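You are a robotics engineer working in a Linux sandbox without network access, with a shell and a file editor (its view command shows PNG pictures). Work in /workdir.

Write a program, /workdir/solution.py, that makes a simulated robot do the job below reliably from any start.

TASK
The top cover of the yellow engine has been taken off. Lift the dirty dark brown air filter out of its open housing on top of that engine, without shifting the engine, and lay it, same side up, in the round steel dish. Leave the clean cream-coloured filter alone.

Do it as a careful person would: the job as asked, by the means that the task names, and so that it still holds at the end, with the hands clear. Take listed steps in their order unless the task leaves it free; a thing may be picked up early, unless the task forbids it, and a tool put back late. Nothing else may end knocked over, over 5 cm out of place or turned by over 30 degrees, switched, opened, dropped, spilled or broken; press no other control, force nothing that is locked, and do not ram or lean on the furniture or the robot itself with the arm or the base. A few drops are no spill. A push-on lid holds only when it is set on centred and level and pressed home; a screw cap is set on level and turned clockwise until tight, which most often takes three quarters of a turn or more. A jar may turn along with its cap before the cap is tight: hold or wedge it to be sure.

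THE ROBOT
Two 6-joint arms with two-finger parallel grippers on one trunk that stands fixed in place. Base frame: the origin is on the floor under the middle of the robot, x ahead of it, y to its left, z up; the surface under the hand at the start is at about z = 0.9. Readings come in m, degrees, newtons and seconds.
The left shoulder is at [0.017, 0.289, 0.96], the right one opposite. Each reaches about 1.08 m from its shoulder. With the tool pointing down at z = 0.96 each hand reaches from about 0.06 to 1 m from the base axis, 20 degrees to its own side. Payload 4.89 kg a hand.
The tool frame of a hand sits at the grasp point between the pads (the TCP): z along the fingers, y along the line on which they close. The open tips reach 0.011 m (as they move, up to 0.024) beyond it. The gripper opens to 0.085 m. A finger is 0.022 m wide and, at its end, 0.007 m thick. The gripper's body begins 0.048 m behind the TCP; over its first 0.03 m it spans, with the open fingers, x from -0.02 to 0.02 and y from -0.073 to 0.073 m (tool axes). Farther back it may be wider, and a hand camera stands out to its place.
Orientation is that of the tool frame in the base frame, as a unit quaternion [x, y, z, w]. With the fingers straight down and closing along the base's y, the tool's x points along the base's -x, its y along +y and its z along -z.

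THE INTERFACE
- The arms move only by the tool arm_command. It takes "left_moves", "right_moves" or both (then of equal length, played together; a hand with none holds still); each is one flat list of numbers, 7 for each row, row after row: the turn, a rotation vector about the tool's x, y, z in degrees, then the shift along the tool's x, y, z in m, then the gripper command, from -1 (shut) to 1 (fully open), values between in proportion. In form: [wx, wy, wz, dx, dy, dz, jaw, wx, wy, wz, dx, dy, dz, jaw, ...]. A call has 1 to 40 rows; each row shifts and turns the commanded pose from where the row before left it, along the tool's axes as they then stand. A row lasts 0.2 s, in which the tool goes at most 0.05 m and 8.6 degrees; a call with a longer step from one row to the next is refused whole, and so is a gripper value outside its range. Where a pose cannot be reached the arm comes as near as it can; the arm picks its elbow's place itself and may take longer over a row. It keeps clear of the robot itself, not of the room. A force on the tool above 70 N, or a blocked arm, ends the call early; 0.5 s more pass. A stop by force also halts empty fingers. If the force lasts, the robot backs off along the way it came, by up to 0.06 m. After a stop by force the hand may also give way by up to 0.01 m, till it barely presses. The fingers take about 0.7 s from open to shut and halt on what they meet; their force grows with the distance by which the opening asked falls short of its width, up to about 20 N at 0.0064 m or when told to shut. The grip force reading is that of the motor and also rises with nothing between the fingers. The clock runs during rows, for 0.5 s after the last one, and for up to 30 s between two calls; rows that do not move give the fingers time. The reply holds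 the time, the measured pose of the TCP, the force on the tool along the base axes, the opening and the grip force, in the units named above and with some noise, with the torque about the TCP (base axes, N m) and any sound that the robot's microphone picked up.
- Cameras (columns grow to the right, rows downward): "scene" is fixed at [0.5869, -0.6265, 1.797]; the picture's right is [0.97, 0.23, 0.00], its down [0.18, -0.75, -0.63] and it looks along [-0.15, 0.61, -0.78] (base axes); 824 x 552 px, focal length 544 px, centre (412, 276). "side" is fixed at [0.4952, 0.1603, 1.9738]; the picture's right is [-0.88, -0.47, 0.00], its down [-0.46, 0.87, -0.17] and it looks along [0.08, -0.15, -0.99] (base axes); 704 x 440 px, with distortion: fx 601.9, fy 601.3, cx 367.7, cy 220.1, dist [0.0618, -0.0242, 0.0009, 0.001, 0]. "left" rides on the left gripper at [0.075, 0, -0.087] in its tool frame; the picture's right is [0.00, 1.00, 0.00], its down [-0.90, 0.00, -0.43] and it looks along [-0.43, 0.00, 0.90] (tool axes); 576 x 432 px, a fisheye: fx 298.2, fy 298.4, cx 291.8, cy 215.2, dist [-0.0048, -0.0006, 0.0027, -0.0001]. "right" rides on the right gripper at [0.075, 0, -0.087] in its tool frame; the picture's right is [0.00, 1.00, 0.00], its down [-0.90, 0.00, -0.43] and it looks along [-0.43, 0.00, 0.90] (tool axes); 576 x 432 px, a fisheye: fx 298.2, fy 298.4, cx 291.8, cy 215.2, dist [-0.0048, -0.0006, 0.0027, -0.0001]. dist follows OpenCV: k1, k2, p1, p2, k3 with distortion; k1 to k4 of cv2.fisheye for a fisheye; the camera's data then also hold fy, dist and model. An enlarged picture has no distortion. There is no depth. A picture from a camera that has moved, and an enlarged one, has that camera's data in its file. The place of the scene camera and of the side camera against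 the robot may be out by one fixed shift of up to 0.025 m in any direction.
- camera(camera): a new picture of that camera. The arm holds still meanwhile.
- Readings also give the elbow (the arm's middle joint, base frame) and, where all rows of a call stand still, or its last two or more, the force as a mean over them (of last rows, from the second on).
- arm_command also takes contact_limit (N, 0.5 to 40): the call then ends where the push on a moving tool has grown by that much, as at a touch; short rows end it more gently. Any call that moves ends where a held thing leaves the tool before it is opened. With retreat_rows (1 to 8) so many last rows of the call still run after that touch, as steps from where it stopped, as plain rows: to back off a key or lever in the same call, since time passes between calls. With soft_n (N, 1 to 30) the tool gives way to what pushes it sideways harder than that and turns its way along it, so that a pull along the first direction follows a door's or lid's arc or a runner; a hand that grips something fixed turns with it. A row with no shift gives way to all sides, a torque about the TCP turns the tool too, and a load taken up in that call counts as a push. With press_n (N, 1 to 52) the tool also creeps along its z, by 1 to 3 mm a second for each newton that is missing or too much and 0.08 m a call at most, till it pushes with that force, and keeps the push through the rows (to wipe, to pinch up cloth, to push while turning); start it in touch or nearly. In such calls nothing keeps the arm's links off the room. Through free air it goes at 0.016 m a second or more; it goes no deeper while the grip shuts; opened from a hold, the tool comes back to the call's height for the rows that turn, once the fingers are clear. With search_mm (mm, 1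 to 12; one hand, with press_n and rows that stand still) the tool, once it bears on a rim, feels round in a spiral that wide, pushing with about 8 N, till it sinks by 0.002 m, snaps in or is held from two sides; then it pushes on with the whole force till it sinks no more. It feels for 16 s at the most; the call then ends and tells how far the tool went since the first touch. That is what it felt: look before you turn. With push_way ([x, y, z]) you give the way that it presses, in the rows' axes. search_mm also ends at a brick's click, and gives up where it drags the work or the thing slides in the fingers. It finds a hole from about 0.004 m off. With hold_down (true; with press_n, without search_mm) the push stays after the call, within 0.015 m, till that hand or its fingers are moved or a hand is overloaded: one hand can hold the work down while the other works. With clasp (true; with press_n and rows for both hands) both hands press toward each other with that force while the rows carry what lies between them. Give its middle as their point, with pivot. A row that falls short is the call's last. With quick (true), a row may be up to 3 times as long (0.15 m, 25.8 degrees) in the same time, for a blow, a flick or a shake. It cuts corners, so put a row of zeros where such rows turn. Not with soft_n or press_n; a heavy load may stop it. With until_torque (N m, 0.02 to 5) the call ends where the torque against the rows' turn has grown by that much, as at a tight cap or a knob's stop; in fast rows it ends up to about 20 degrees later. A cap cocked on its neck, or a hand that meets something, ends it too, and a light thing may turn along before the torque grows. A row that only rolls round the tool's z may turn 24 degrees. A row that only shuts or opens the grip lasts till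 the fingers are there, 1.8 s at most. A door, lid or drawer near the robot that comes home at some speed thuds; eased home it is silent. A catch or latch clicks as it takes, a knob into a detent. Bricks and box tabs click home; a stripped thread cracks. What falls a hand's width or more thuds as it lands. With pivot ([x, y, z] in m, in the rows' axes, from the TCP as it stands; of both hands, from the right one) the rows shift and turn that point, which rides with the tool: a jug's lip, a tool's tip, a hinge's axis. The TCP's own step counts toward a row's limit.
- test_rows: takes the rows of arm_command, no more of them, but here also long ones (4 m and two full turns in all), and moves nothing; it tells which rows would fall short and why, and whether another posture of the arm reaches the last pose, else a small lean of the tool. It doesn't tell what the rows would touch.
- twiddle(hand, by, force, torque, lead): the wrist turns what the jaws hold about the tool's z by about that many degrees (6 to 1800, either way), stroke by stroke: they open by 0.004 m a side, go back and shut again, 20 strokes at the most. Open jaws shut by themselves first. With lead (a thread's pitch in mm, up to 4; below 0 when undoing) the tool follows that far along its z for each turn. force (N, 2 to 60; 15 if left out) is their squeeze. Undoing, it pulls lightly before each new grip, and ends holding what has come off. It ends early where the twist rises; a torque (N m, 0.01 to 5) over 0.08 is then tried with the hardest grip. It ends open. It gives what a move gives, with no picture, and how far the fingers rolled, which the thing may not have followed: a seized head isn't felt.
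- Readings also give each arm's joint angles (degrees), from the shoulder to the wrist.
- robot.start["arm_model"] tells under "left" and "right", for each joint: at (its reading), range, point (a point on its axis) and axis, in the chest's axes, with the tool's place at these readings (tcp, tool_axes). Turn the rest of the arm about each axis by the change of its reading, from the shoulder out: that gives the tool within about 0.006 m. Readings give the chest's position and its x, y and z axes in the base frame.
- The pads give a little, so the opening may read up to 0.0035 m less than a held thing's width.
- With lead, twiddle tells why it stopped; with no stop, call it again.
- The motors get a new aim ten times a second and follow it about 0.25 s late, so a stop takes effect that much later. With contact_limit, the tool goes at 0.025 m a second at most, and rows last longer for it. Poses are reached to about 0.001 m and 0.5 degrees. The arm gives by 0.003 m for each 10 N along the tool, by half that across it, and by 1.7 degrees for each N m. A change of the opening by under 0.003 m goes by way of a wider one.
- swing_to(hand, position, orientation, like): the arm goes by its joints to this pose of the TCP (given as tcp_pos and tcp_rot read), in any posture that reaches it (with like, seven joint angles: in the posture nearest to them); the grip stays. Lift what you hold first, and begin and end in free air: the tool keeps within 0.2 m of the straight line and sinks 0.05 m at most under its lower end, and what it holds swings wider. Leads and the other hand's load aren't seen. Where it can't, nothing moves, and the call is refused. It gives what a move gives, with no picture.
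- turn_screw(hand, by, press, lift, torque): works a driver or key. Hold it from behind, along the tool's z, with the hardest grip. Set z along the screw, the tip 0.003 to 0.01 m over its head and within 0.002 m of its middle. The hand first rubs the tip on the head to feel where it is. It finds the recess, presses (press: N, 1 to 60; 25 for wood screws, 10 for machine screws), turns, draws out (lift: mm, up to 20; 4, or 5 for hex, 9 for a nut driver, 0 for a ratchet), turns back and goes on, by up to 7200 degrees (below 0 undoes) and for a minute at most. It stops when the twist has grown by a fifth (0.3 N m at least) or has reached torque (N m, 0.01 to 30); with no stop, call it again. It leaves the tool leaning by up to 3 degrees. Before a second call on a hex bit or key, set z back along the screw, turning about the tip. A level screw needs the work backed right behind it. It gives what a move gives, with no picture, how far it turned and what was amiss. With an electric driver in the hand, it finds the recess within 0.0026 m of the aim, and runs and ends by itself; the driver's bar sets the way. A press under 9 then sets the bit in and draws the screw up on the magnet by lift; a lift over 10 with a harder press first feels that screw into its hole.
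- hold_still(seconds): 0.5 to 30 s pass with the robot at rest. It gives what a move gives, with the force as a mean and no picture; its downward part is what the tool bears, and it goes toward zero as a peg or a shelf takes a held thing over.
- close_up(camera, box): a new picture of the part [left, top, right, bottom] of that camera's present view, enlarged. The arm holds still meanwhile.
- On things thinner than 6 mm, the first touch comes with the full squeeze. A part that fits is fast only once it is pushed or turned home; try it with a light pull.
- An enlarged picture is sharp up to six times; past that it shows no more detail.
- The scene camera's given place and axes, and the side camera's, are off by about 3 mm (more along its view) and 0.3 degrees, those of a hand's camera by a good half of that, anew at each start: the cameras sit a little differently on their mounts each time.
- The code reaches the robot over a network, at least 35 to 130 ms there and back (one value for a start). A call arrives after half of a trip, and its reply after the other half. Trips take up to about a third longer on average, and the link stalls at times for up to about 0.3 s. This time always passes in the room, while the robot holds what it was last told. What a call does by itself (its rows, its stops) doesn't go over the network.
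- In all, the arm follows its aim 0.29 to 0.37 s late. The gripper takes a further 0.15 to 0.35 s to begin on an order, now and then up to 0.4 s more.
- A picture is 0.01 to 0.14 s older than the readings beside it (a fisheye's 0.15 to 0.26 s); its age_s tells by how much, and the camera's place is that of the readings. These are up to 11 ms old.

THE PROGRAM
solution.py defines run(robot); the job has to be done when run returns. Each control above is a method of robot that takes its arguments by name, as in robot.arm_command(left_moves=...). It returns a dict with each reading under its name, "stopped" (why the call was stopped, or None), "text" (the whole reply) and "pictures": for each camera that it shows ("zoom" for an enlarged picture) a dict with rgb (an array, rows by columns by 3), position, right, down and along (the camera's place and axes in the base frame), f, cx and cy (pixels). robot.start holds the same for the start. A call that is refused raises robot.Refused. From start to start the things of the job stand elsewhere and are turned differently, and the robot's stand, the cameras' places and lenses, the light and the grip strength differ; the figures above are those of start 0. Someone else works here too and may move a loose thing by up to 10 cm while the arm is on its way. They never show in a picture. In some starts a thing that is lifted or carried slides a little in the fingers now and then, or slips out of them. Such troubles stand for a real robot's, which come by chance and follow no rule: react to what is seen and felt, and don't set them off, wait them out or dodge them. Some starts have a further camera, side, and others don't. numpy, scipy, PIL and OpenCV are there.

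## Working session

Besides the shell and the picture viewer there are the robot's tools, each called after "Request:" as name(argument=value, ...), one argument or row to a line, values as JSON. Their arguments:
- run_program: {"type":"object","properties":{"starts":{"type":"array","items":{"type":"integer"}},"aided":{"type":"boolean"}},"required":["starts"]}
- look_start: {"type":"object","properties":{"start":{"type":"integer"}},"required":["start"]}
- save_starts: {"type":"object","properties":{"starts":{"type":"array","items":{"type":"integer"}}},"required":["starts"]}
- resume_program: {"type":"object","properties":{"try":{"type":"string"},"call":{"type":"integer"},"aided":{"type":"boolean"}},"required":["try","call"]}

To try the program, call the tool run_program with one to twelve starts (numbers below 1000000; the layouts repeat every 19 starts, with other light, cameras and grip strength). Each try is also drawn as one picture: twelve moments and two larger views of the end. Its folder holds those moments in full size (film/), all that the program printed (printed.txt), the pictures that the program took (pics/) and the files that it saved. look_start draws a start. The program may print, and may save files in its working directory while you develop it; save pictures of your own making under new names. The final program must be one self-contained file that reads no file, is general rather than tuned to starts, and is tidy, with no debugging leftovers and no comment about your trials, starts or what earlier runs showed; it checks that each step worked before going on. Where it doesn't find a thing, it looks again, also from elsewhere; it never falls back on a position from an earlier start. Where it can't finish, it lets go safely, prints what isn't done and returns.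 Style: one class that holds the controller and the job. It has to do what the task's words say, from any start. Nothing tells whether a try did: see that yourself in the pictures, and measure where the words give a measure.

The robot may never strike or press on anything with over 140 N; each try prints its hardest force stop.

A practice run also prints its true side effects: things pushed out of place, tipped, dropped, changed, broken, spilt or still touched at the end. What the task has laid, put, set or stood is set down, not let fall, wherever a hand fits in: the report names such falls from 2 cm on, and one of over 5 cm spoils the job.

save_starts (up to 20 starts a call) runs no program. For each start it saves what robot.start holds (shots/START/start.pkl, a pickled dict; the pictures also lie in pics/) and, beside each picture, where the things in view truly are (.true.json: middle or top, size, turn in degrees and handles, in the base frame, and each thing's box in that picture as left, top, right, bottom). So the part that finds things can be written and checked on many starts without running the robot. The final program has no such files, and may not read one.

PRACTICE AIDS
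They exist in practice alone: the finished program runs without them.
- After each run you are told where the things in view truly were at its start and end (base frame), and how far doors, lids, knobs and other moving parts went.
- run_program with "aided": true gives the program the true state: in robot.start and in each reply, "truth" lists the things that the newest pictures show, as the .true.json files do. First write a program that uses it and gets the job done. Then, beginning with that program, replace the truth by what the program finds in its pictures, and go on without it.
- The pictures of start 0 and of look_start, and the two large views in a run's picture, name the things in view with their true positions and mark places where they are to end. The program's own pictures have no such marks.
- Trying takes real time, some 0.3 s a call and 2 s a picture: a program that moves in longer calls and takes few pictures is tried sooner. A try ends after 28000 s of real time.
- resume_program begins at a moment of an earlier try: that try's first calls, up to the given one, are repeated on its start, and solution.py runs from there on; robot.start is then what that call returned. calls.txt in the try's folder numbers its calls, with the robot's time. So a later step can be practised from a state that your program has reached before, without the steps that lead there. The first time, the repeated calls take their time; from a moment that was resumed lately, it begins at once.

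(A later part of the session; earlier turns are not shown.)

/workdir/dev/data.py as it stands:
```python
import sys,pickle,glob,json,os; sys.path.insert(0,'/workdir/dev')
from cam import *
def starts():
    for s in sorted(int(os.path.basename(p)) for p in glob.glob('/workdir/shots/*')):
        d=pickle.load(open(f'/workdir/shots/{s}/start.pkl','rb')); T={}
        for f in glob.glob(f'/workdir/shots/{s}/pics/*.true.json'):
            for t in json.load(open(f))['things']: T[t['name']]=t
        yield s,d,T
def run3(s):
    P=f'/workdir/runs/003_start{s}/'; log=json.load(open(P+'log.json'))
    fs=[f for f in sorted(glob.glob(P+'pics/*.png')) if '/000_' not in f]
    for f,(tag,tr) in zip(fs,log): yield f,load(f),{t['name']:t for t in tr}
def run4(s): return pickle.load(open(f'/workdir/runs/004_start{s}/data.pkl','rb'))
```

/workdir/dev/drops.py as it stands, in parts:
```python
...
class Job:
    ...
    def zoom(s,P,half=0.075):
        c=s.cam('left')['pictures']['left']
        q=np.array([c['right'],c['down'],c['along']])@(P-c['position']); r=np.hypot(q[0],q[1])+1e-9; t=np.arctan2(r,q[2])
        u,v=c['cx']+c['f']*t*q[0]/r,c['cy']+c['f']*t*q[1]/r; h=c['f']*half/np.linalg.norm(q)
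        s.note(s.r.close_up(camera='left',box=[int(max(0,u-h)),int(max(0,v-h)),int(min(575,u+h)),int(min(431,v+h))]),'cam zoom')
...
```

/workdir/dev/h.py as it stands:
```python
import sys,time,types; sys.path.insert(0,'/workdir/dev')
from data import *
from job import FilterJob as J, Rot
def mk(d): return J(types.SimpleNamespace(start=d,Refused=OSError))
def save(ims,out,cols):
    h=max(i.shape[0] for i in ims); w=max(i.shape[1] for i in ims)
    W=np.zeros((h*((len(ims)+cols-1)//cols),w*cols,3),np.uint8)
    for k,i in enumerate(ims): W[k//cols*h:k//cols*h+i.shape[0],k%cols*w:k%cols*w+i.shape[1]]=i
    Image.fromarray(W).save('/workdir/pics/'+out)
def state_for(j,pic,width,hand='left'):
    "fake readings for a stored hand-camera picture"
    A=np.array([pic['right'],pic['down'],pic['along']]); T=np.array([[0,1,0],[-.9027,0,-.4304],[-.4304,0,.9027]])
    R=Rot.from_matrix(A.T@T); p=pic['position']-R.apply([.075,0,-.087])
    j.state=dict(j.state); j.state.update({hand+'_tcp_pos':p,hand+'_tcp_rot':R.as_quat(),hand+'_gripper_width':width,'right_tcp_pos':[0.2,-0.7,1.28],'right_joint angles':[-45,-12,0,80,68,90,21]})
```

```bash
cd /workdir/dev; cat > t23.py <<'E'
from h import *
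ims=[]
for d in sorted(sum((glob.glob(f'/workdir/runs/{r}_start*') for r in sys.argv[1:]),[])):
    f=sorted(glob.glob(d+'/pics/*zoom.png'))[-1]; im=cv2.resize(np.array(Image.open(f).convert('RGB')),(220,190),interpolation=cv2.INTER_AREA)
    cv2.putText(im,d.split('start')[1],(4,16),0,.55,(0,255,0),2); ims.append(im)
save(ims,'m10.png',6)
E
python3 t23.py 024; tail -n +12 ../runs/024_start309/calls.txt | tr '\n' ';'
```

```text
12 25.1 s arm_command;13 29.3 s arm_command;14 29.5 s camera;15 32.1 s arm_command;16 33.0 s arm_command;17 34.5 s arm_command;18 36.0 s arm_command;19 36.2 s camera;20 36.6 s camera;21 37.4 s close_up;22 39.1 s arm_command;
```

View /workdir/pics/m10.png

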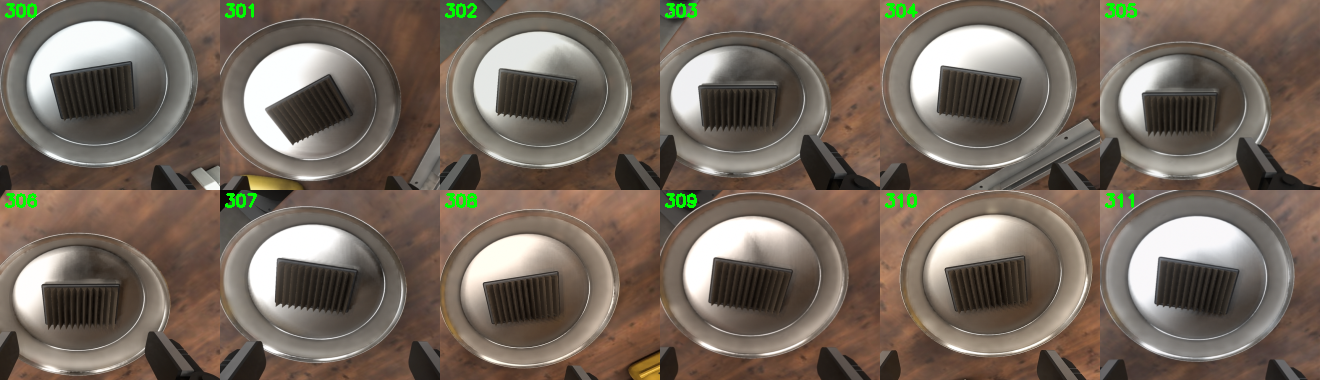

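View /workdir/runs/024_start300/film.png

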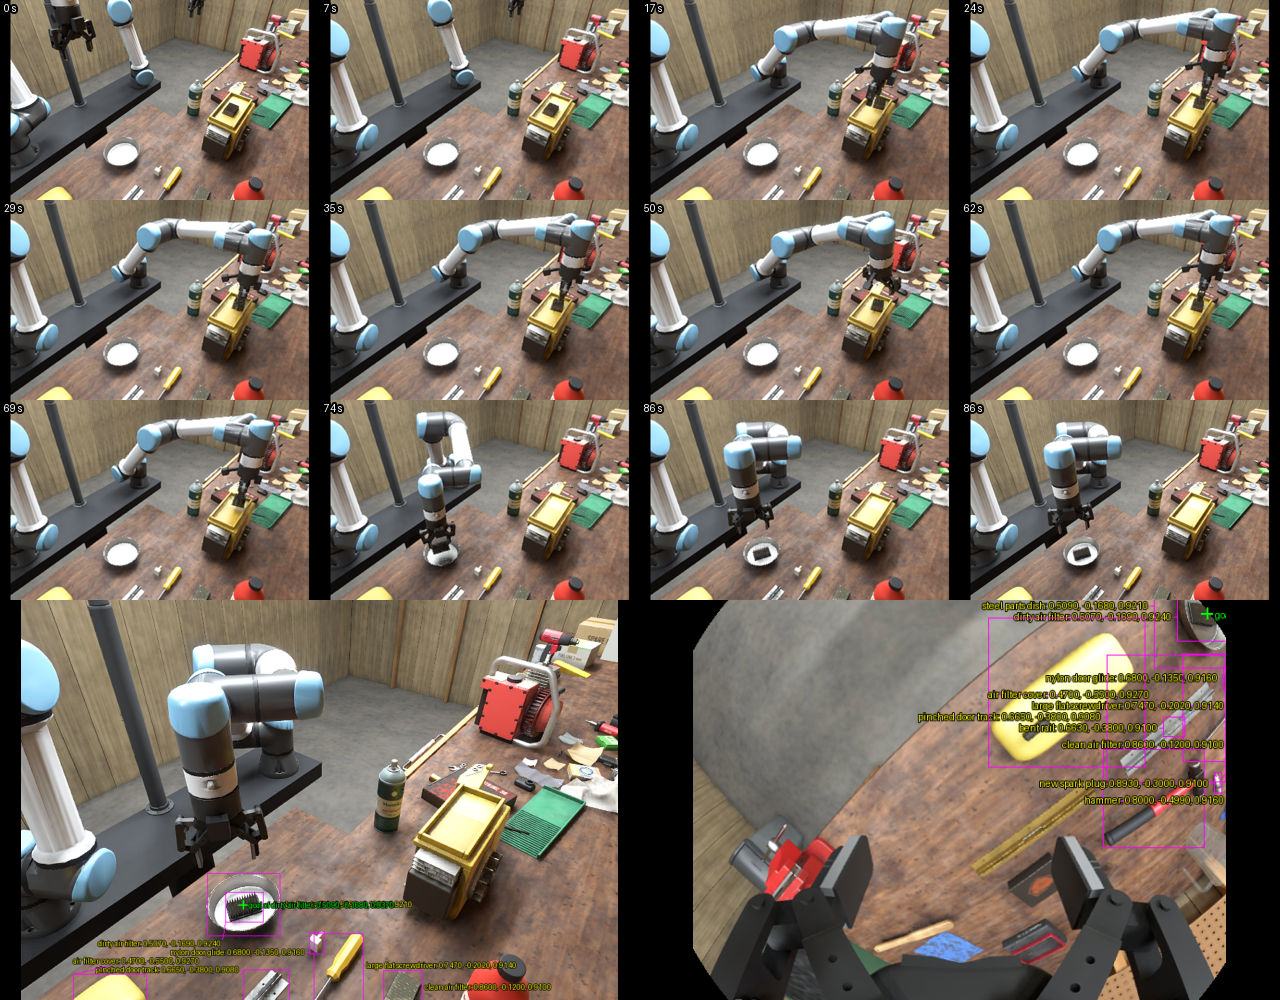

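Request:
run_program(
  starts=[312,313,314,315,316,317,318,319,320,321,322,323],
)

```text
start 312: the program ran to its end; ended at 86 s after 46 calls; force stops 0; side effects: none; picture: runs/025_start312/film.png
truly, at the start (base frame, m): dirty air filter middle [0.757, 0.14, 1.081], turned -90.0 degrees; steel parts dish middle [0.493, -0.33, 0.921], turned -174.0 degrees; brass slug middle [0.569, 0.493, 0.914], turned -106.0 degrees; spray button middle [0.551, 0.217, 1.102], slid to -0.0 (shut 0.0, open 0.003); flange nut middle [0.601, 0.64, 0.905], turned -90.0 degrees; small washer middle [0.715, 0.352, 1.09], turned -90.0 degrees; steel shim plate middle [0.711, 0.329, 1.087], turned -90.0 degrees; small washer middle [0.712, 0.331, 1.09], turned -90.0 degrees
truly, at the end (base frame, m): dirty air filter middle [0.493, -0.331, 0.924], turned -120.0 degrees; steel parts dish middle [0.493, -0.33, 0.921], turned -174.0 degrees; bent rail middle [0.613, -0.43, 0.91], turned to 18.0 degrees (shut -30.0, open 28.0); pinched door track middle [0.615, -0.43, 0.908], turned -90.0 degrees; nylon door glide middle [0.63, -0.185, 0.916], turned -90.0 degrees; large flat screwdriver middle [0.697, -0.252, 0.914], turned -86.0 degrees; air filter cover middle [0.42, -0.6, 0.927], turned -90.0 degrees; hammer middle [0.75, -0.549, 0.916], turned 82.0 degrees; clean air filter middle [0.81, -0.17, 0.91], turned -85.0 degrees; new spark plug middle [0.843, -0.35, 0.91], turned -90.0 degrees; bent rail middle [0.594, -0.81, 0.91], turned to -16.0 degrees (shut -30.0, open 28.0); spread door track middle [0.6, -0.81, 0.908], turned -90.0 degrees
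truly, parts that move: spray button slides from 0 (shut) to 3 (open) mm: -0 at the start, -0 to -0 on the way, -0 at the end; bent rail turns from -30 (shut) to 28 (open) degrees: -16 at the start, -16 to 18 on the way, 18 at the end; flywheel turns from 0 (shut) to 360 (open) degrees: -0 at the start, -0 to -0 on the way, 0 at the end; bent rail turns from -30 (shut) to 28 (open) degrees: 18 at the start, 18 to 18 on the way, 18 at the end; bent rail turns from -30 (shut) to 28 (open) degrees: -16 at the start, -16 to -16 on the way, -16 at the end
Looking again: the filter slipped out of the fingers
Done: the dirty filter lies in the dish, pleats up.

start 313: the program ran to its end; ended at 45 s after 32 calls; force stops 0; side effects: none; picture: runs/025_start313/film.png
truly, at the start (base frame, m): dirty air filter middle [0.757, 0.14, 1.081], turned -90.0 degrees; steel parts dish middle [0.433, -0.09, 0.921], turned 153.0 degrees; spray button middle [0.551, 0.217, 1.102], slid to -0.0 (shut 0.0, open 0.003); penetrating oil spray middle [0.551, 0.217, 0.998], turned -28.0 degrees; small washer middle [0.712, 0.331, 1.09], turned -90.0 degrees; steel shim plate middle [0.711, 0.329, 1.087], turned -90.0 degrees; small washer middle [0.715, 0.352, 1.09], turned -90.0 degrees; yellow two-stroke engine middle [0.758, 0.186, 0.999], turned -90.0 degrees
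truly, at the end (base frame, m): dirty air filter middle [0.433, -0.09, 0.924], turned -140.0 degrees; steel parts dish middle [0.433, -0.09, 0.921], turned 153.0 degrees; nylon door glide middle [0.63, -0.185, 0.916], turned -90.0 degrees; large flat screwdriver middle [0.697, -0.253, 0.914], turned -86.0 degrees; spray button middle [0.551, 0.217, 1.102], slid to -0.0 (shut 0.0, open 0.003); penetrating oil spray middle [0.551, 0.217, 0.998], turned -28.0 degrees; air filter cover middle [0.42, -0.6, 0.927], turned -90.0 degrees; clean air filter middle [0.81, -0.17, 0.91], turned -85.0 degrees; bent rail middle [0.613, -0.43, 0.91], turned to 18.0 degrees (shut -30.0, open 28.0); pinched door track middle [0.615, -0.43, 0.908], turned -90.0 degrees; yellow two-stroke engine middle [0.758, 0.186, 0.999], turned -90.0 degrees; bent rail middle [0.594, -0.81, 0.91], turned to -16.0 degrees (shut -30.0, open 28.0); spread door track middle [0.6, -0.81, 0.908], turned -90.0 degrees
truly, parts that move: spray button slides from 0 (shut) to 3 (open) mm: -0 at the start, -0 to -0 on the way, -0 at the end; bent rail turns from -30 (shut) to 28 (open) degrees: -16 at the start, -16 to -16 on the way, -16 at the end; flywheel turns from 0 (shut) to 360 (open) degrees: -0 at the start, -0 to -0 on the way, -0 at the end; bent rail turns from -30 (shut) to 28 (open) degrees: 18 at the start, 18 to 18 on the way, 18 at the end; bent rail turns from -30 (shut) to 28 (open) degrees: -16 at the start, -16 to -16 on the way, -16 at the end
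Looking again: the filter isn't where it was
Done: the dirty filter lies in the dish, pleats up.

start 314: the program ran to its end; ended at 77 s after 48 calls; force stops 0; side effects: none; picture: runs/025_start314/film.png
truly, at the start (base frame, m): dirty air filter middle [0.757, 0.19, 1.081], turned -90.0 degrees; steel parts dish middle [0.431, -0.029, 0.921], turned 112.0 degrees; spray button middle [0.551, 0.267, 1.102], slid to -0.0 (shut 0.0, open 0.003); penetrating oil spray middle [0.551, 0.267, 0.998], turned -28.0 degrees
truly, at the end (base frame, m): dirty air filter middle [0.429, -0.027, 0.924], turned -120.0 degrees; steel parts dish middle [0.431, -0.029, 0.921], turned 112.0 degrees; nylon door glide middle [0.63, -0.135, 0.916], turned -90.0 degrees; large flat screwdriver middle [0.697, -0.203, 0.914], turned -86.0 degrees; spray button middle [0.551, 0.267, 1.102], slid to -0.0 (shut 0.0, open 0.003); penetrating oil spray middle [0.551, 0.267, 0.998], turned -28.0 degrees; air filter cover middle [0.42, -0.55, 0.927], turned -90.0 degrees; yellow two-stroke engine middle [0.758, 0.236, 0.999], turned -90.0 degrees; clean air filter middle [0.81, -0.12, 0.91], turned -85.0 degrees; bent rail middle [0.613, -0.38, 0.91], turned to 18.0 degrees (shut -30.0, open 28.0); pinched door track middle [0.615, -0.38, 0.908], turned -90.0 degrees; bent rail middle [0.594, -0.76, 0.91], turned to -16.0 degrees (shut -30.0, open 28.0); spread door track middle [0.6, -0.76, 0.908], turned -90.0 degrees
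truly, parts that move: spray button slides from 0 (shut) to 3 (open) mm: -0 at the start, -0 to -0 on the way, -0 at the end; bent rail turns from -30 (shut) to 28 (open) degrees: -16 at the start, -16 to -16 on the way, -16 at the end; flywheel turns from 0 (shut) to 360 (open) degrees: -0 at the start, -0 to -0 on the way, 0 at the end; bent rail turns from -30 (shut) to 28 (open) degrees: 18 at the start, 18 to 18 on the way, 18 at the end; bent rail turns from -30 (shut) to 28 (open) degrees: -16 at the start, -16 to -16 on the way, -16 at the end
Looking again: the filter isn't where it was
Looking again: the filter slipped out of the fingers
Looking again: the filter slipped out of the fingers
Done: the dirty filter lies in the dish, pleats up.

start 315: the program ran to its end; ended at 74 s after 38 calls; force stops 0; side effects: none; picture: runs/025_start315/film.png
truly, at the start (base frame, m): dirty air filter middle [0.807, 0.19, 1.081], turned -90.0 degrees; steel parts dish middle [0.506, -0.005, 0.921], turned 6.0 degrees; spray button middle [0.601, 0.266, 1.102], slid to -0.0 (shut 0.0, open 0.003); penetrating oil spray middle [0.601, 0.266, 0.998], turned -28.0 degrees
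truly, at the end (base frame, m): dirty air filter middle [0.505, -0.008, 0.924], turned -120.0 degrees; steel parts dish middle [0.506, -0.005, 0.921], turned 6.0 degrees; nylon door glide middle [0.68, -0.135, 0.916], turned -90.0 degrees; large flat screwdriver middle [0.747, -0.203, 0.914], turned -86.0 degrees; spray button middle [0.601, 0.266, 1.102], slid to -0.0 (shut 0.0, open 0.003); penetrating oil spray middle [0.601, 0.266, 0.998], turned -28.0 degrees; yellow two-stroke engine middle [0.808, 0.236, 0.999], turned -90.0 degrees; clean air filter middle [0.86, -0.12, 0.91], turned -85.0 degrees; air filter cover middle [0.47, -0.55, 0.927], turned -90.0 degrees; bent rail middle [0.663, -0.38, 0.91], turned to 18.0 degrees (shut -30.0, open 28.0); pinched door track middle [0.665, -0.38, 0.908], turned -90.0 degrees; flywheel middle [0.881, 0.17, 0.98], turned to -0.0 degrees (shut 0.0, open 360.0)
truly, parts that move: spray button slides from 0 (shut) to 3 (open) mm: -0 at the start, -0 to -0 on the way, -0 at the end; flywheel turns from 0 (shut) to 360 (open) degrees: -0 at the start, -0 to -0 on the way, -0 at the end; bent rail turns from -30 (shut) to 28 (open) degrees: 18 at the start, 18 to 18 on the way, 18 at the end
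Looking again: the filter slipped out of the fingers
Done: the dirty filter lies in the dish, pleats up.

start 316: the program ran to its end; ended at 37 s after 22 calls; force stops 0; side effects: none; picture: runs/025_start316/film.png
truly, at the start (base frame, m): dirty air filter middle [0.707, 0.19, 1.081], turned -90.0 degrees; steel parts dish middle [0.329, -0.101, 0.921], turned 152.0 degrees; spray button middle [0.501, 0.267, 1.102], slid to -0.0 (shut 0.0, open 0.003); penetrating oil spray middle [0.501, 0.267, 0.998], turned -28.0 degrees; nylon door glide middle [0.58, -0.135, 0.916], turned -90.0 degrees
truly, at the end (base frame, m): dirty air filter middle [0.332, -0.101, 0.924], turned -140.0 degrees; steel parts dish middle [0.329, -0.101, 0.921], turned 152.0 degrees; nylon door glide middle [0.58, -0.135, 0.916], turned -90.0 degrees; large flat screwdriver middle [0.647, -0.203, 0.914], turned -86.0 degrees; air filter cover middle [0.37, -0.55, 0.927], turned -90.0 degrees; bent rail middle [0.544, -0.76, 0.91], turned to -16.0 degrees (shut -30.0, open 28.0); spray button middle [0.501, 0.267, 1.102], slid to -0.0 (shut 0.0, open 0.003); bent rail middle [0.563, -0.38, 0.91], turned to 18.0 degrees (shut -30.0, open 28.0); pinched door track middle [0.565, -0.38, 0.908], turned -90.0 degrees; spread door track middle [0.55, -0.76, 0.908], turned -90.0 degrees; penetrating oil spray middle [0.501, 0.267, 0.998], turned -28.0 degrees
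truly, parts that move: spray button slides from 0 (shut) to 3 (open) mm: -0 at the start, -0 to -0 on the way, -0 at the end; bent rail turns from -30 (shut) to 28 (open) degrees: -16 at the start, -16 to -16 on the way, -16 at the end; flywheel turns from 0 (shut) to 360 (open) degrees: -0 at the start, -0 to -0 on the way, -0 at the end; bent rail turns from -30 (shut) to 28 (open) degrees: 18 at the start, 18 to 18 on the way, 18 at the end; bent rail turns from -30 (shut) to 28 (open) degrees: -16 at the start, -16 to -16 on the way, -16 at the end
Done: the dirty filter lies in the dish, pleats up.

start 317: the program ran to its end; ended at 90 s after 47 calls; force stops 0; side effects: none; picture: runs/025_start317/film.png
truly, at the start (base frame, m): dirty air filter middle [0.807, 0.19, 1.081], turned -90.0 degrees; steel parts dish middle [0.454, -0.187, 0.921], turned -99.0 degrees; nylon door glide middle [0.68, -0.135, 0.916], turned -90.0 degrees; brass slug middle [0.619, 0.543, 0.914], turned -106.0 degrees; spray button middle [0.601, 0.266, 1.102], slid to -0.0 (shut 0.0, open 0.003); flange nut middle [0.651, 0.69, 0.905], turned -90.0 degrees; large flat screwdriver middle [0.747, -0.203, 0.914], turned -86.0 degrees
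truly, at the end (base frame, m): dirty air filter middle [0.454, -0.183, 0.924], turned -140.0 degrees; steel parts dish middle [0.454, -0.187, 0.921], turned -99.0 degrees; nylon door glide middle [0.68, -0.135, 0.916], turned -90.0 degrees; bent rail middle [0.663, -0.38, 0.91], turned to 18.0 degrees (shut -30.0, open 28.0); pinched door track middle [0.665, -0.38, 0.908], turned -90.0 degrees; large flat screwdriver middle [0.747, -0.203, 0.914], turned -86.0 degrees; air filter cover middle [0.47, -0.55, 0.927], turned -90.0 degrees; clean air filter middle [0.86, -0.12, 0.91], turned -85.0 degrees; hammer middle [0.8, -0.499, 0.916], turned 82.0 degrees; bent rail middle [0.644, -0.76, 0.91], turned to -16.0 degrees (shut -30.0, open 28.0)
truly, parts that move: spray button slides from 0 (shut) to 3 (open) mm: -0 at the start, -0 to -0 on the way, -0 at the end; bent rail turns from -30 (shut) to 28 (open) degrees: -16 at the start, -16 to 18 on the way, 18 at the end; flywheel turns from 0 (shut) to 360 (open) degrees: -0 at the start, -0 to -0 on the way, 0 at the end; bent rail turns from -30 (shut) to 28 (open) degrees: 18 at the start, 18 to 18 on the way, 18 at the end; bent rail turns from -30 (shut) to 28 (open) degrees: -16 at the start, -16 to -16 on the way, -16 at the end
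Looking again: the filter slipped out of the fingers
Done: the dirty filter lies in the dish, pleats up.

start 318: the program ran to its end; ended at 42 s after 23 calls; force stops 0; side effects: none; picture: runs/025_start318/film.png
truly, at the start (base frame, m): dirty air filter middle [0.757, 0.14, 1.081], turned -90.0 degrees; steel parts dish middle [0.47, -0.206, 0.921], turned -86.0 degrees; nylon door glide middle [0.63, -0.185, 0.916], turned -90.0 degrees; brass slug middle [0.569, 0.493, 0.914], turned -106.0 degrees; flange nut middle [0.601, 0.64, 0.905], turned -90.0 degrees; large flat screwdriver middle [0.697, -0.253, 0.914], turned -86.0 degrees; spray button middle [0.551, 0.217, 1.102], slid to -0.0 (shut 0.0, open 0.003); flange nut middle [0.632, 0.655, 0.905], turned -65.0 degrees; combination spanner middle [0.65, 0.641, 0.904], turned 28.0 degrees
truly, at the end (base frame, m): dirty air filter middle [0.469, -0.207, 0.924], turned -140.0 degrees; steel parts dish middle [0.47, -0.206, 0.921], turned -86.0 degrees; nylon door glide middle [0.63, -0.185, 0.916], turned -90.0 degrees; large flat screwdriver middle [0.697, -0.253, 0.914], turned -86.0 degrees; bent rail middle [0.613, -0.43, 0.91], turned to 18.0 degrees (shut -30.0, open 28.0); pinched door track middle [0.615, -0.43, 0.908], turned -90.0 degrees; air filter cover middle [0.42, -0.6, 0.927], turned -90.0 degrees; clean air filter middle [0.81, -0.17, 0.91], turned -85.0 degrees; hammer middle [0.75, -0.549, 0.916], turned 82.0 degrees; new spark plug middle [0.843, -0.35, 0.91], turned -90.0 degrees; bent rail middle [0.594, -0.81, 0.91], turned to -16.0 degrees (shut -30.0, open 28.0); spread door track middle [0.6, -0.81, 0.908], turned -90.0 degrees
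truly, parts that move: spray button slides from 0 (shut) to 3 (open) mm: -0 at the start, -0 to -0 on the way, -0 at the end; bent rail turns from -30 (shut) to 28 (open) degrees: -16 at the start, -16 to -16 on the way, -16 at the end; flywheel turns from 0 (shut) to 360 (open) degrees: -0 at the start, -0 to -0 on the way, -0 at the end; bent rail turns from -30 (shut) to 28 (open) degrees: 18 at the start, 18 to 18 on the way, 18 at the end; bent rail turns from -30 (shut) to 28 (open) degrees: -16 at the start, -16 to -16 on the way, -16 at the end
Done: the dirty filter lies in the dish, pleats up.

start 319: the program ran to its end; ended at 40 s after 25 calls; force stops 0; side effects: none; picture: runs/025_start319/film.png
truly, at the start (base frame, m): dirty air filter middle [0.807, 0.19, 1.081], turned -90.0 degrees; steel parts dish middle [0.509, -0.168, 0.921], turned -167.0 degrees; spray button middle [0.601, 0.266, 1.102], slid to -0.0 (shut 0.0, open 0.003); penetrating oil spray middle [0.601, 0.266, 0.998], turned -28.0 degrees
truly, at the end (base frame, m): dirty air filter middle [0.508, -0.165, 0.924], turned -140.0 degrees; steel parts dish middle [0.509, -0.168, 0.921], turned -167.0 degrees; nylon door glide middle [0.68, -0.135, 0.916], turned -90.0 degrees; large flat screwdriver middle [0.747, -0.203, 0.914], turned -86.0 degrees; bent rail middle [0.663, -0.38, 0.91], turned to 18.0 degrees (shut -30.0, open 28.0); pinched door track middle [0.665, -0.38, 0.908], turned -90.0 degrees; clean air filter middle [0.86, -0.12, 0.91], turned -85.0 degrees; air filter cover middle [0.47, -0.55, 0.927], turned -90.0 degrees; hammer middle [0.8, -0.499, 0.916], turned 82.0 degrees; new spark plug middle [0.893, -0.3, 0.91], turned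 -90.0 degrees
truly, parts that move: spray button slides from 0 (shut) to 3 (open) mm: -0 at the start, -0 to -0 on the way, -0 at the end; flywheel turns from 0 (shut) to 360 (open) degrees: -0 at the start, -0 to -0 on the way, 0 at the end; bent rail turns from -30 (shut) to 28 (open) degrees: 18 at the start, 18 to 18 on the way, 18 at the end
Done: the dirty filter lies in the dish, pleats up.

start 320: the program ran to its end; ended at 42 s after 23 calls; force stops 0; side effects: none; picture: runs/025_start320/film.png
truly, at the start (base frame, m): dirty air filter middle [0.757, 0.24, 1.081], turned -90.0 degrees; steel parts dish middle [0.454, -0.248, 0.921], turned 165.0 degrees; spray button middle [0.551, 0.317, 1.102], slid to -0.0 (shut 0.0, open 0.003); penetrating oil spray middle [0.551, 0.317, 0.998], turned -28.0 degrees
truly, at the end (base frame, m): dirty air filter middle [0.454, -0.251, 0.924], turned -140.0 degrees; steel parts dish middle [0.454, -0.248, 0.921], turned 165.0 degrees; bent rail middle [0.613, -0.33, 0.91], turned to 18.0 degrees (shut -30.0, open 28.0); pinched door track middle [0.615, -0.33, 0.908], turned -90.0 degrees; air filter cover middle [0.42, -0.5, 0.927], turned -90.0 degrees; nylon door glide middle [0.63, -0.085, 0.916], turned -90.0 degrees; large flat screwdriver middle [0.697, -0.152, 0.914], turned -86.0 degrees; hammer middle [0.75, -0.449, 0.916], turned 82.0 degrees; new spark plug middle [0.843, -0.25, 0.91], turned -90.0 degrees; bent rail middle [0.594, -0.71, 0.91], turned to -16.0 degrees (shut -30.0, open 28.0); spread door track middle [0.6, -0.71, 0.908], turned -90.0 degrees; clean air filter middle [0.81, -0.07, 0.91], turned -85.0 degrees
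truly, parts that move: spray button slides from 0 (shut) to 3 (open) mm: -0 at the start, -0 to -0 on the way, -0 at the end; bent rail turns from -30 (shut) to 28 (open) degrees: -16 at the start, -16 to -16 on the way, -16 at the end; flywheel turns from 0 (shut) to 360 (open) degrees: -0 at the start, -0 to -0 on the way, -0 at the end; bent rail turns from -30 (shut) to 28 (open) degrees: 18 at the start, 18 to 18 on the way, 18 at the end; bent rail turns from -30 (shut) to 28 (open) degrees: -16 at the start, -16 to -16 on the way, -16 at the end
Done: the dirty filter lies in the dish, pleats up.

start 321: the program ran to its end; ended at 40 s after 22 calls; force stops 0; side effects: none; picture: runs/025_start321/film.png
truly, at the start (base frame, m): dirty air filter middle [0.757, 0.14, 1.081], turned -90.0 degrees; steel parts dish middle [0.386, -0.188, 0.921], turned -45.0 degrees; spray button middle [0.551, 0.217, 1.102], slid to -0.0 (shut 0.0, open 0.003); penetrating oil spray middle [0.551, 0.217, 0.998], turned -28.0 degrees; small washer middle [0.712, 0.331, 1.09], turned -90.0 degrees; steel shim plate middle [0.711, 0.329, 1.087], turned -90.0 degrees; small washer middle [0.715, 0.352, 1.09], turned -90.0 degrees; yellow two-stroke engine middle [0.758, 0.186, 0.999], turned -90.0 degrees
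truly, at the end (base frame, m): dirty air filter middle [0.384, -0.189, 0.924], turned -140.0 degrees; steel parts dish middle [0.386, -0.188, 0.921], turned -45.0 degrees; nylon door glide middle [0.63, -0.185, 0.916], turned -90.0 degrees; large flat screwdriver middle [0.697, -0.252, 0.914], turned -86.0 degrees; air filter cover middle [0.42, -0.6, 0.927], turned -90.0 degrees; bent rail middle [0.613, -0.43, 0.91], turned to 18.0 degrees (shut -30.0, open 28.0); pinched door track middle [0.615, -0.43, 0.908], turned -90.0 degrees; bent rail middle [0.594, -0.81, 0.91], turned to -16.0 degrees (shut -30.0, open 28.0); spray button middle [0.551, 0.217, 1.102], slid to -0.0 (shut 0.0, open 0.003); spread door track middle [0.6, -0.81, 0.908], turned -90.0 degrees; penetrating oil spray middle [0.551, 0.217, 0.998], turned -28.0 degrees
truly, parts that move: spray button slides from 0 (shut) to 3 (open) mm: -0 at the start, -0 to -0 on the way, -0 at the end; bent rail turns from -30 (shut) to 28 (open) degrees: -16 at the start, -16 to -16 on the way, -16 at the end; flywheel turns from 0 (shut) to 360 (open) degrees: -0 at the start, -0 to -0 on the way, 0 at the end; bent rail turns from -30 (shut) to 28 (open) degrees: 18 at the start, 18 to 18 on the way, 18 at the end; bent rail turns from -30 (shut) to 28 (open) degrees: -16 at the start, -16 to -16 on the way, -16 at the end
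Done: the dirty filter lies in the dish, pleats up.

start 322: the program ran to its end; ended at 39 s after 22 calls; force stops 0; side effects: none; picture: runs/025_start322/film.png
truly, at the start (base frame, m): dirty air filter middle [0.807, 0.19, 1.081], turned -90.0 degrees; steel parts dish middle [0.438, -0.114, 0.921], turned -120.0 degrees; spray button middle [0.601, 0.267, 1.102], slid to -0.0 (shut 0.0, open 0.003); penetrating oil spray middle [0.601, 0.267, 0.998], turned -28.0 degrees; small washer middle [0.762, 0.381, 1.09], turned -90.0 degrees; steel shim plate middle [0.761, 0.379, 1.087], turned -90.0 degrees; small washer middle [0.765, 0.402, 1.09], turned -90.0 degrees
truly, at the end (base frame, m): dirty air filter middle [0.439, -0.116, 0.924], turned -140.0 degrees; steel parts dish middle [0.438, -0.114, 0.921], turned -120.0 degrees; nylon door glide middle [0.68, -0.135, 0.916], turned -90.0 degrees; large flat screwdriver middle [0.747, -0.202, 0.914], turned -86.0 degrees; bent rail middle [0.663, -0.38, 0.91], turned to 18.0 degrees (shut -30.0, open 28.0); pinched door track middle [0.665, -0.38, 0.908], turned -90.0 degrees; air filter cover middle [0.47, -0.55, 0.927], turned -90.0 degrees; spray button middle [0.601, 0.267, 1.102], slid to -0.0 (shut 0.0, open 0.003); penetrating oil spray middle [0.601, 0.267, 0.998], turned -28.0 degrees
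truly, parts that move: spray button slides from 0 (shut) to 3 (open) mm: -0 at the start, -0 to -0 on the way, -0 at the end; flywheel turns from 0 (shut) to 360 (open) degrees: -0 at the start, -0 to -0 on the way, -0 at the end; bent rail turns from -30 (shut) to 28 (open) degrees: 18 at the start, 18 to 18 on the way, 18 at the end
Done: the dirty filter lies in the dish, pleats up.

start 323: the program ran to its end; ended at 41 s after 23 calls; force stops 0; side effects: none; picture: runs/025_start323/film.png
truly, at the start (base frame, m): dirty air filter middle [0.707, 0.19, 1.081], turned -90.0 degrees; steel parts dish middle [0.448, -0.296, 0.921], turned 82.0 degrees; small washer middle [0.665, 0.402, 1.09], turned -90.0 degrees; spray button middle [0.501, 0.267, 1.102], slid to -0.0 (shut 0.0, open 0.003); steel shim plate middle [0.661, 0.379, 1.087], turned -90.0 degrees; small washer middle [0.662, 0.381, 1.09], turned -90.0 degrees; brass slug middle [0.519, 0.543, 0.914], turned -106.0 degrees; flange nut middle [0.551, 0.69, 0.905], turned -90.0 degrees
truly, at the end (base frame, m): dirty air filter middle [0.444, -0.296, 0.924], turned -140.0 degrees; steel parts dish middle [0.448, -0.296, 0.921], turned 82.0 degrees; bent rail middle [0.563, -0.38, 0.91], turned to 18.0 degrees (shut -30.0, open 28.0); pinched door track middle [0.565, -0.38, 0.908], turned -90.0 degrees; nylon door glide middle [0.58, -0.135, 0.916], turned -90.0 degrees; large flat screwdriver middle [0.647, -0.202, 0.914], turned -86.0 degrees; air filter cover middle [0.37, -0.55, 0.927], turned -90.0 degrees; hammer middle [0.7, -0.499, 0.916], turned 82.0 degrees; new spark plug middle [0.793, -0.3, 0.91], turned -90.0 degrees; clean air filter middle [0.76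, -0.12, 0.91], turned -85.0 degrees; bent rail middle [0.544, -0.76, 0.91], turned to -16.0 degrees (shut -30.0, open 28.0); spread door track middle [0.55, -0.76, 0.908], turned -90.0 degrees
truly, parts that move: spray button slides from 0 (shut) to 3 (open) mm: -0 at the start, -0 to -0 on the way, -0 at the end; bent rail turns from -30 (shut) to 28 (open) degrees: -16 at the start, -16 to -16 on the way, -16 at the end; flywheel turns from 0 (shut) to 360 (open) degrees: -0 at the start, -0 to -0 on the way, 0 at the end; bent rail turns from -30 (shut) to 28 (open) degrees: 18 at the start, 18 to 18 on the way, 18 at the end; bent rail turns from -30 (shut) to 28 (open) degrees: -16 at the start, -16 to -16 on the way, -16 at the end
Done: the dirty filter lies in the dish, pleats up.
```

```bash
cd /workdir/dev; python3 - <<'E'
from h import *
ims=[]
def add(f,t):
    im=cv2.resize(np.array(Image.open(f).convert('RGB')),(180,150),interpolation=cv2.INTER_AREA); cv2.putText(im,t,(4,16),0,.5,(0,255,0),2); ims.append(im)
for d in sorted(glob.glob('/workdir/runs/025_start*')): add(sorted(glob.glob(d+'/pics/*zoom.png'))[-1],d.split('start')[1]+' end')
for s in (312,314,315,317):
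    z=sorted(glob.glob(f'/workdir/runs/025_start{s}/pics/*zoom.png')); add(z[-3],f'{s} after slip')
save(ims,'m10.png',6)
E
cmp final.py ../solution.py && cmp ../solution.py ../runs/025_start323/solution.py && echo same
```

```text
same
```

View /workdir/pics/m10.png

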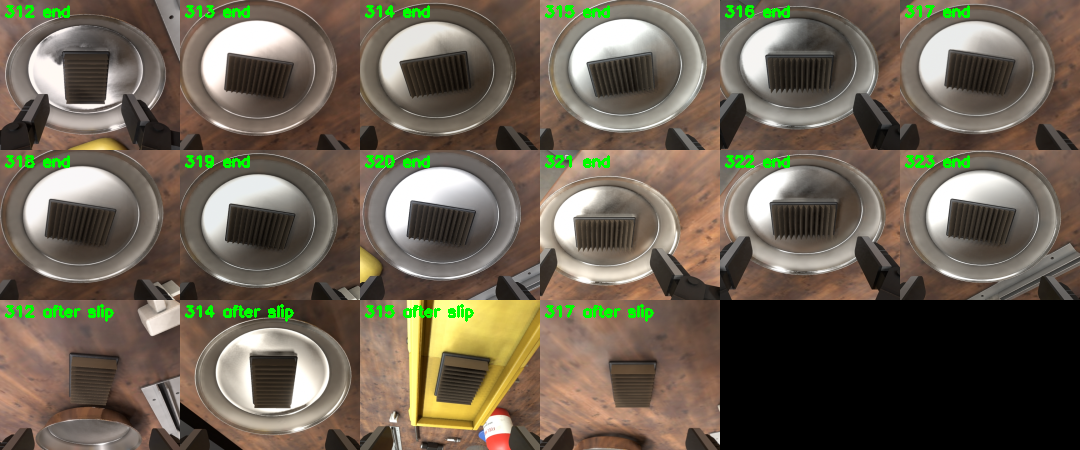

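```bash
cd /workdir/dev; python3 - <<'E'
from h import *
ims=[]
for f in sorted(glob.glob('/workdir/runs/025_start314/pics/*.png')):
    n=os.path.basename(f)
    if int(n[:3])>12 and 'scene' not in n:
        im=cv2.resize(np.array(Image.open(f).convert('RGB')),(180,140),interpolation=cv2.INTER_AREA); cv2.putText(im,n[:-4],(4,16),0,.5,(0,255,0),2); ims.append(im)
save(ims,'m10.png',6)
E
tail -n +18 ../runs/025_start314/calls.txt | sed 's/arm_command/arm/; s/ s / /' | tr '\n' ';'
```

```text
18 26.4 arm;19 27.8 arm;20 28.7 arm;21 30.8 arm;22 35.2 arm;23 35.2 camera;24 36.5 arm;25 37.5 arm;26 37.5 camera;27 38.0 camera;28 38.6 close_up;29 43.3 arm;30 43.3 camera;31 43.7 close_up;32 51.2 arm;33 51.2 camera;34 51.5 close_up;35 60.7 arm;36 63.4 arm;37 65.0 arm;38 65.9 arm;39 68.0 arm;40 69.2 arm;41 69.2 camera;42 71.9 arm;43 72.8 arm;44 74.7 arm;45 74.7 camera;46 75.3 camera;47 75.8 close_up;48 77.4 arm;
```

View /workdir/pics/m10.png

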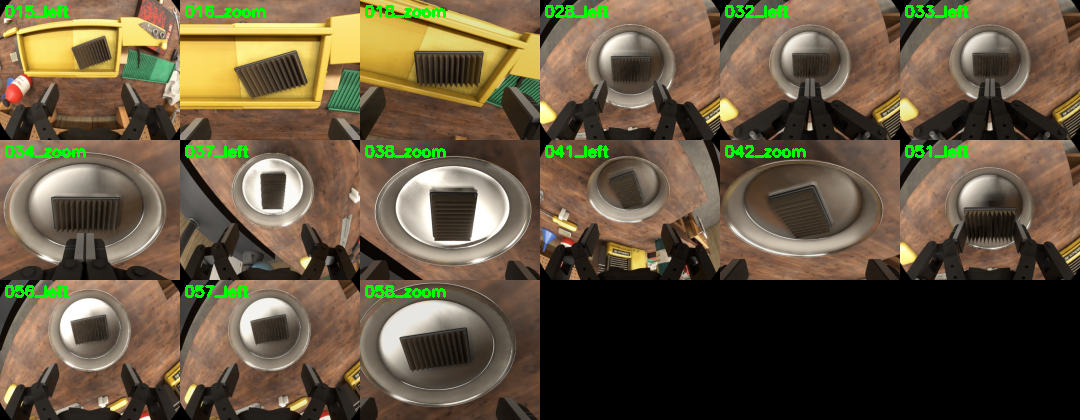

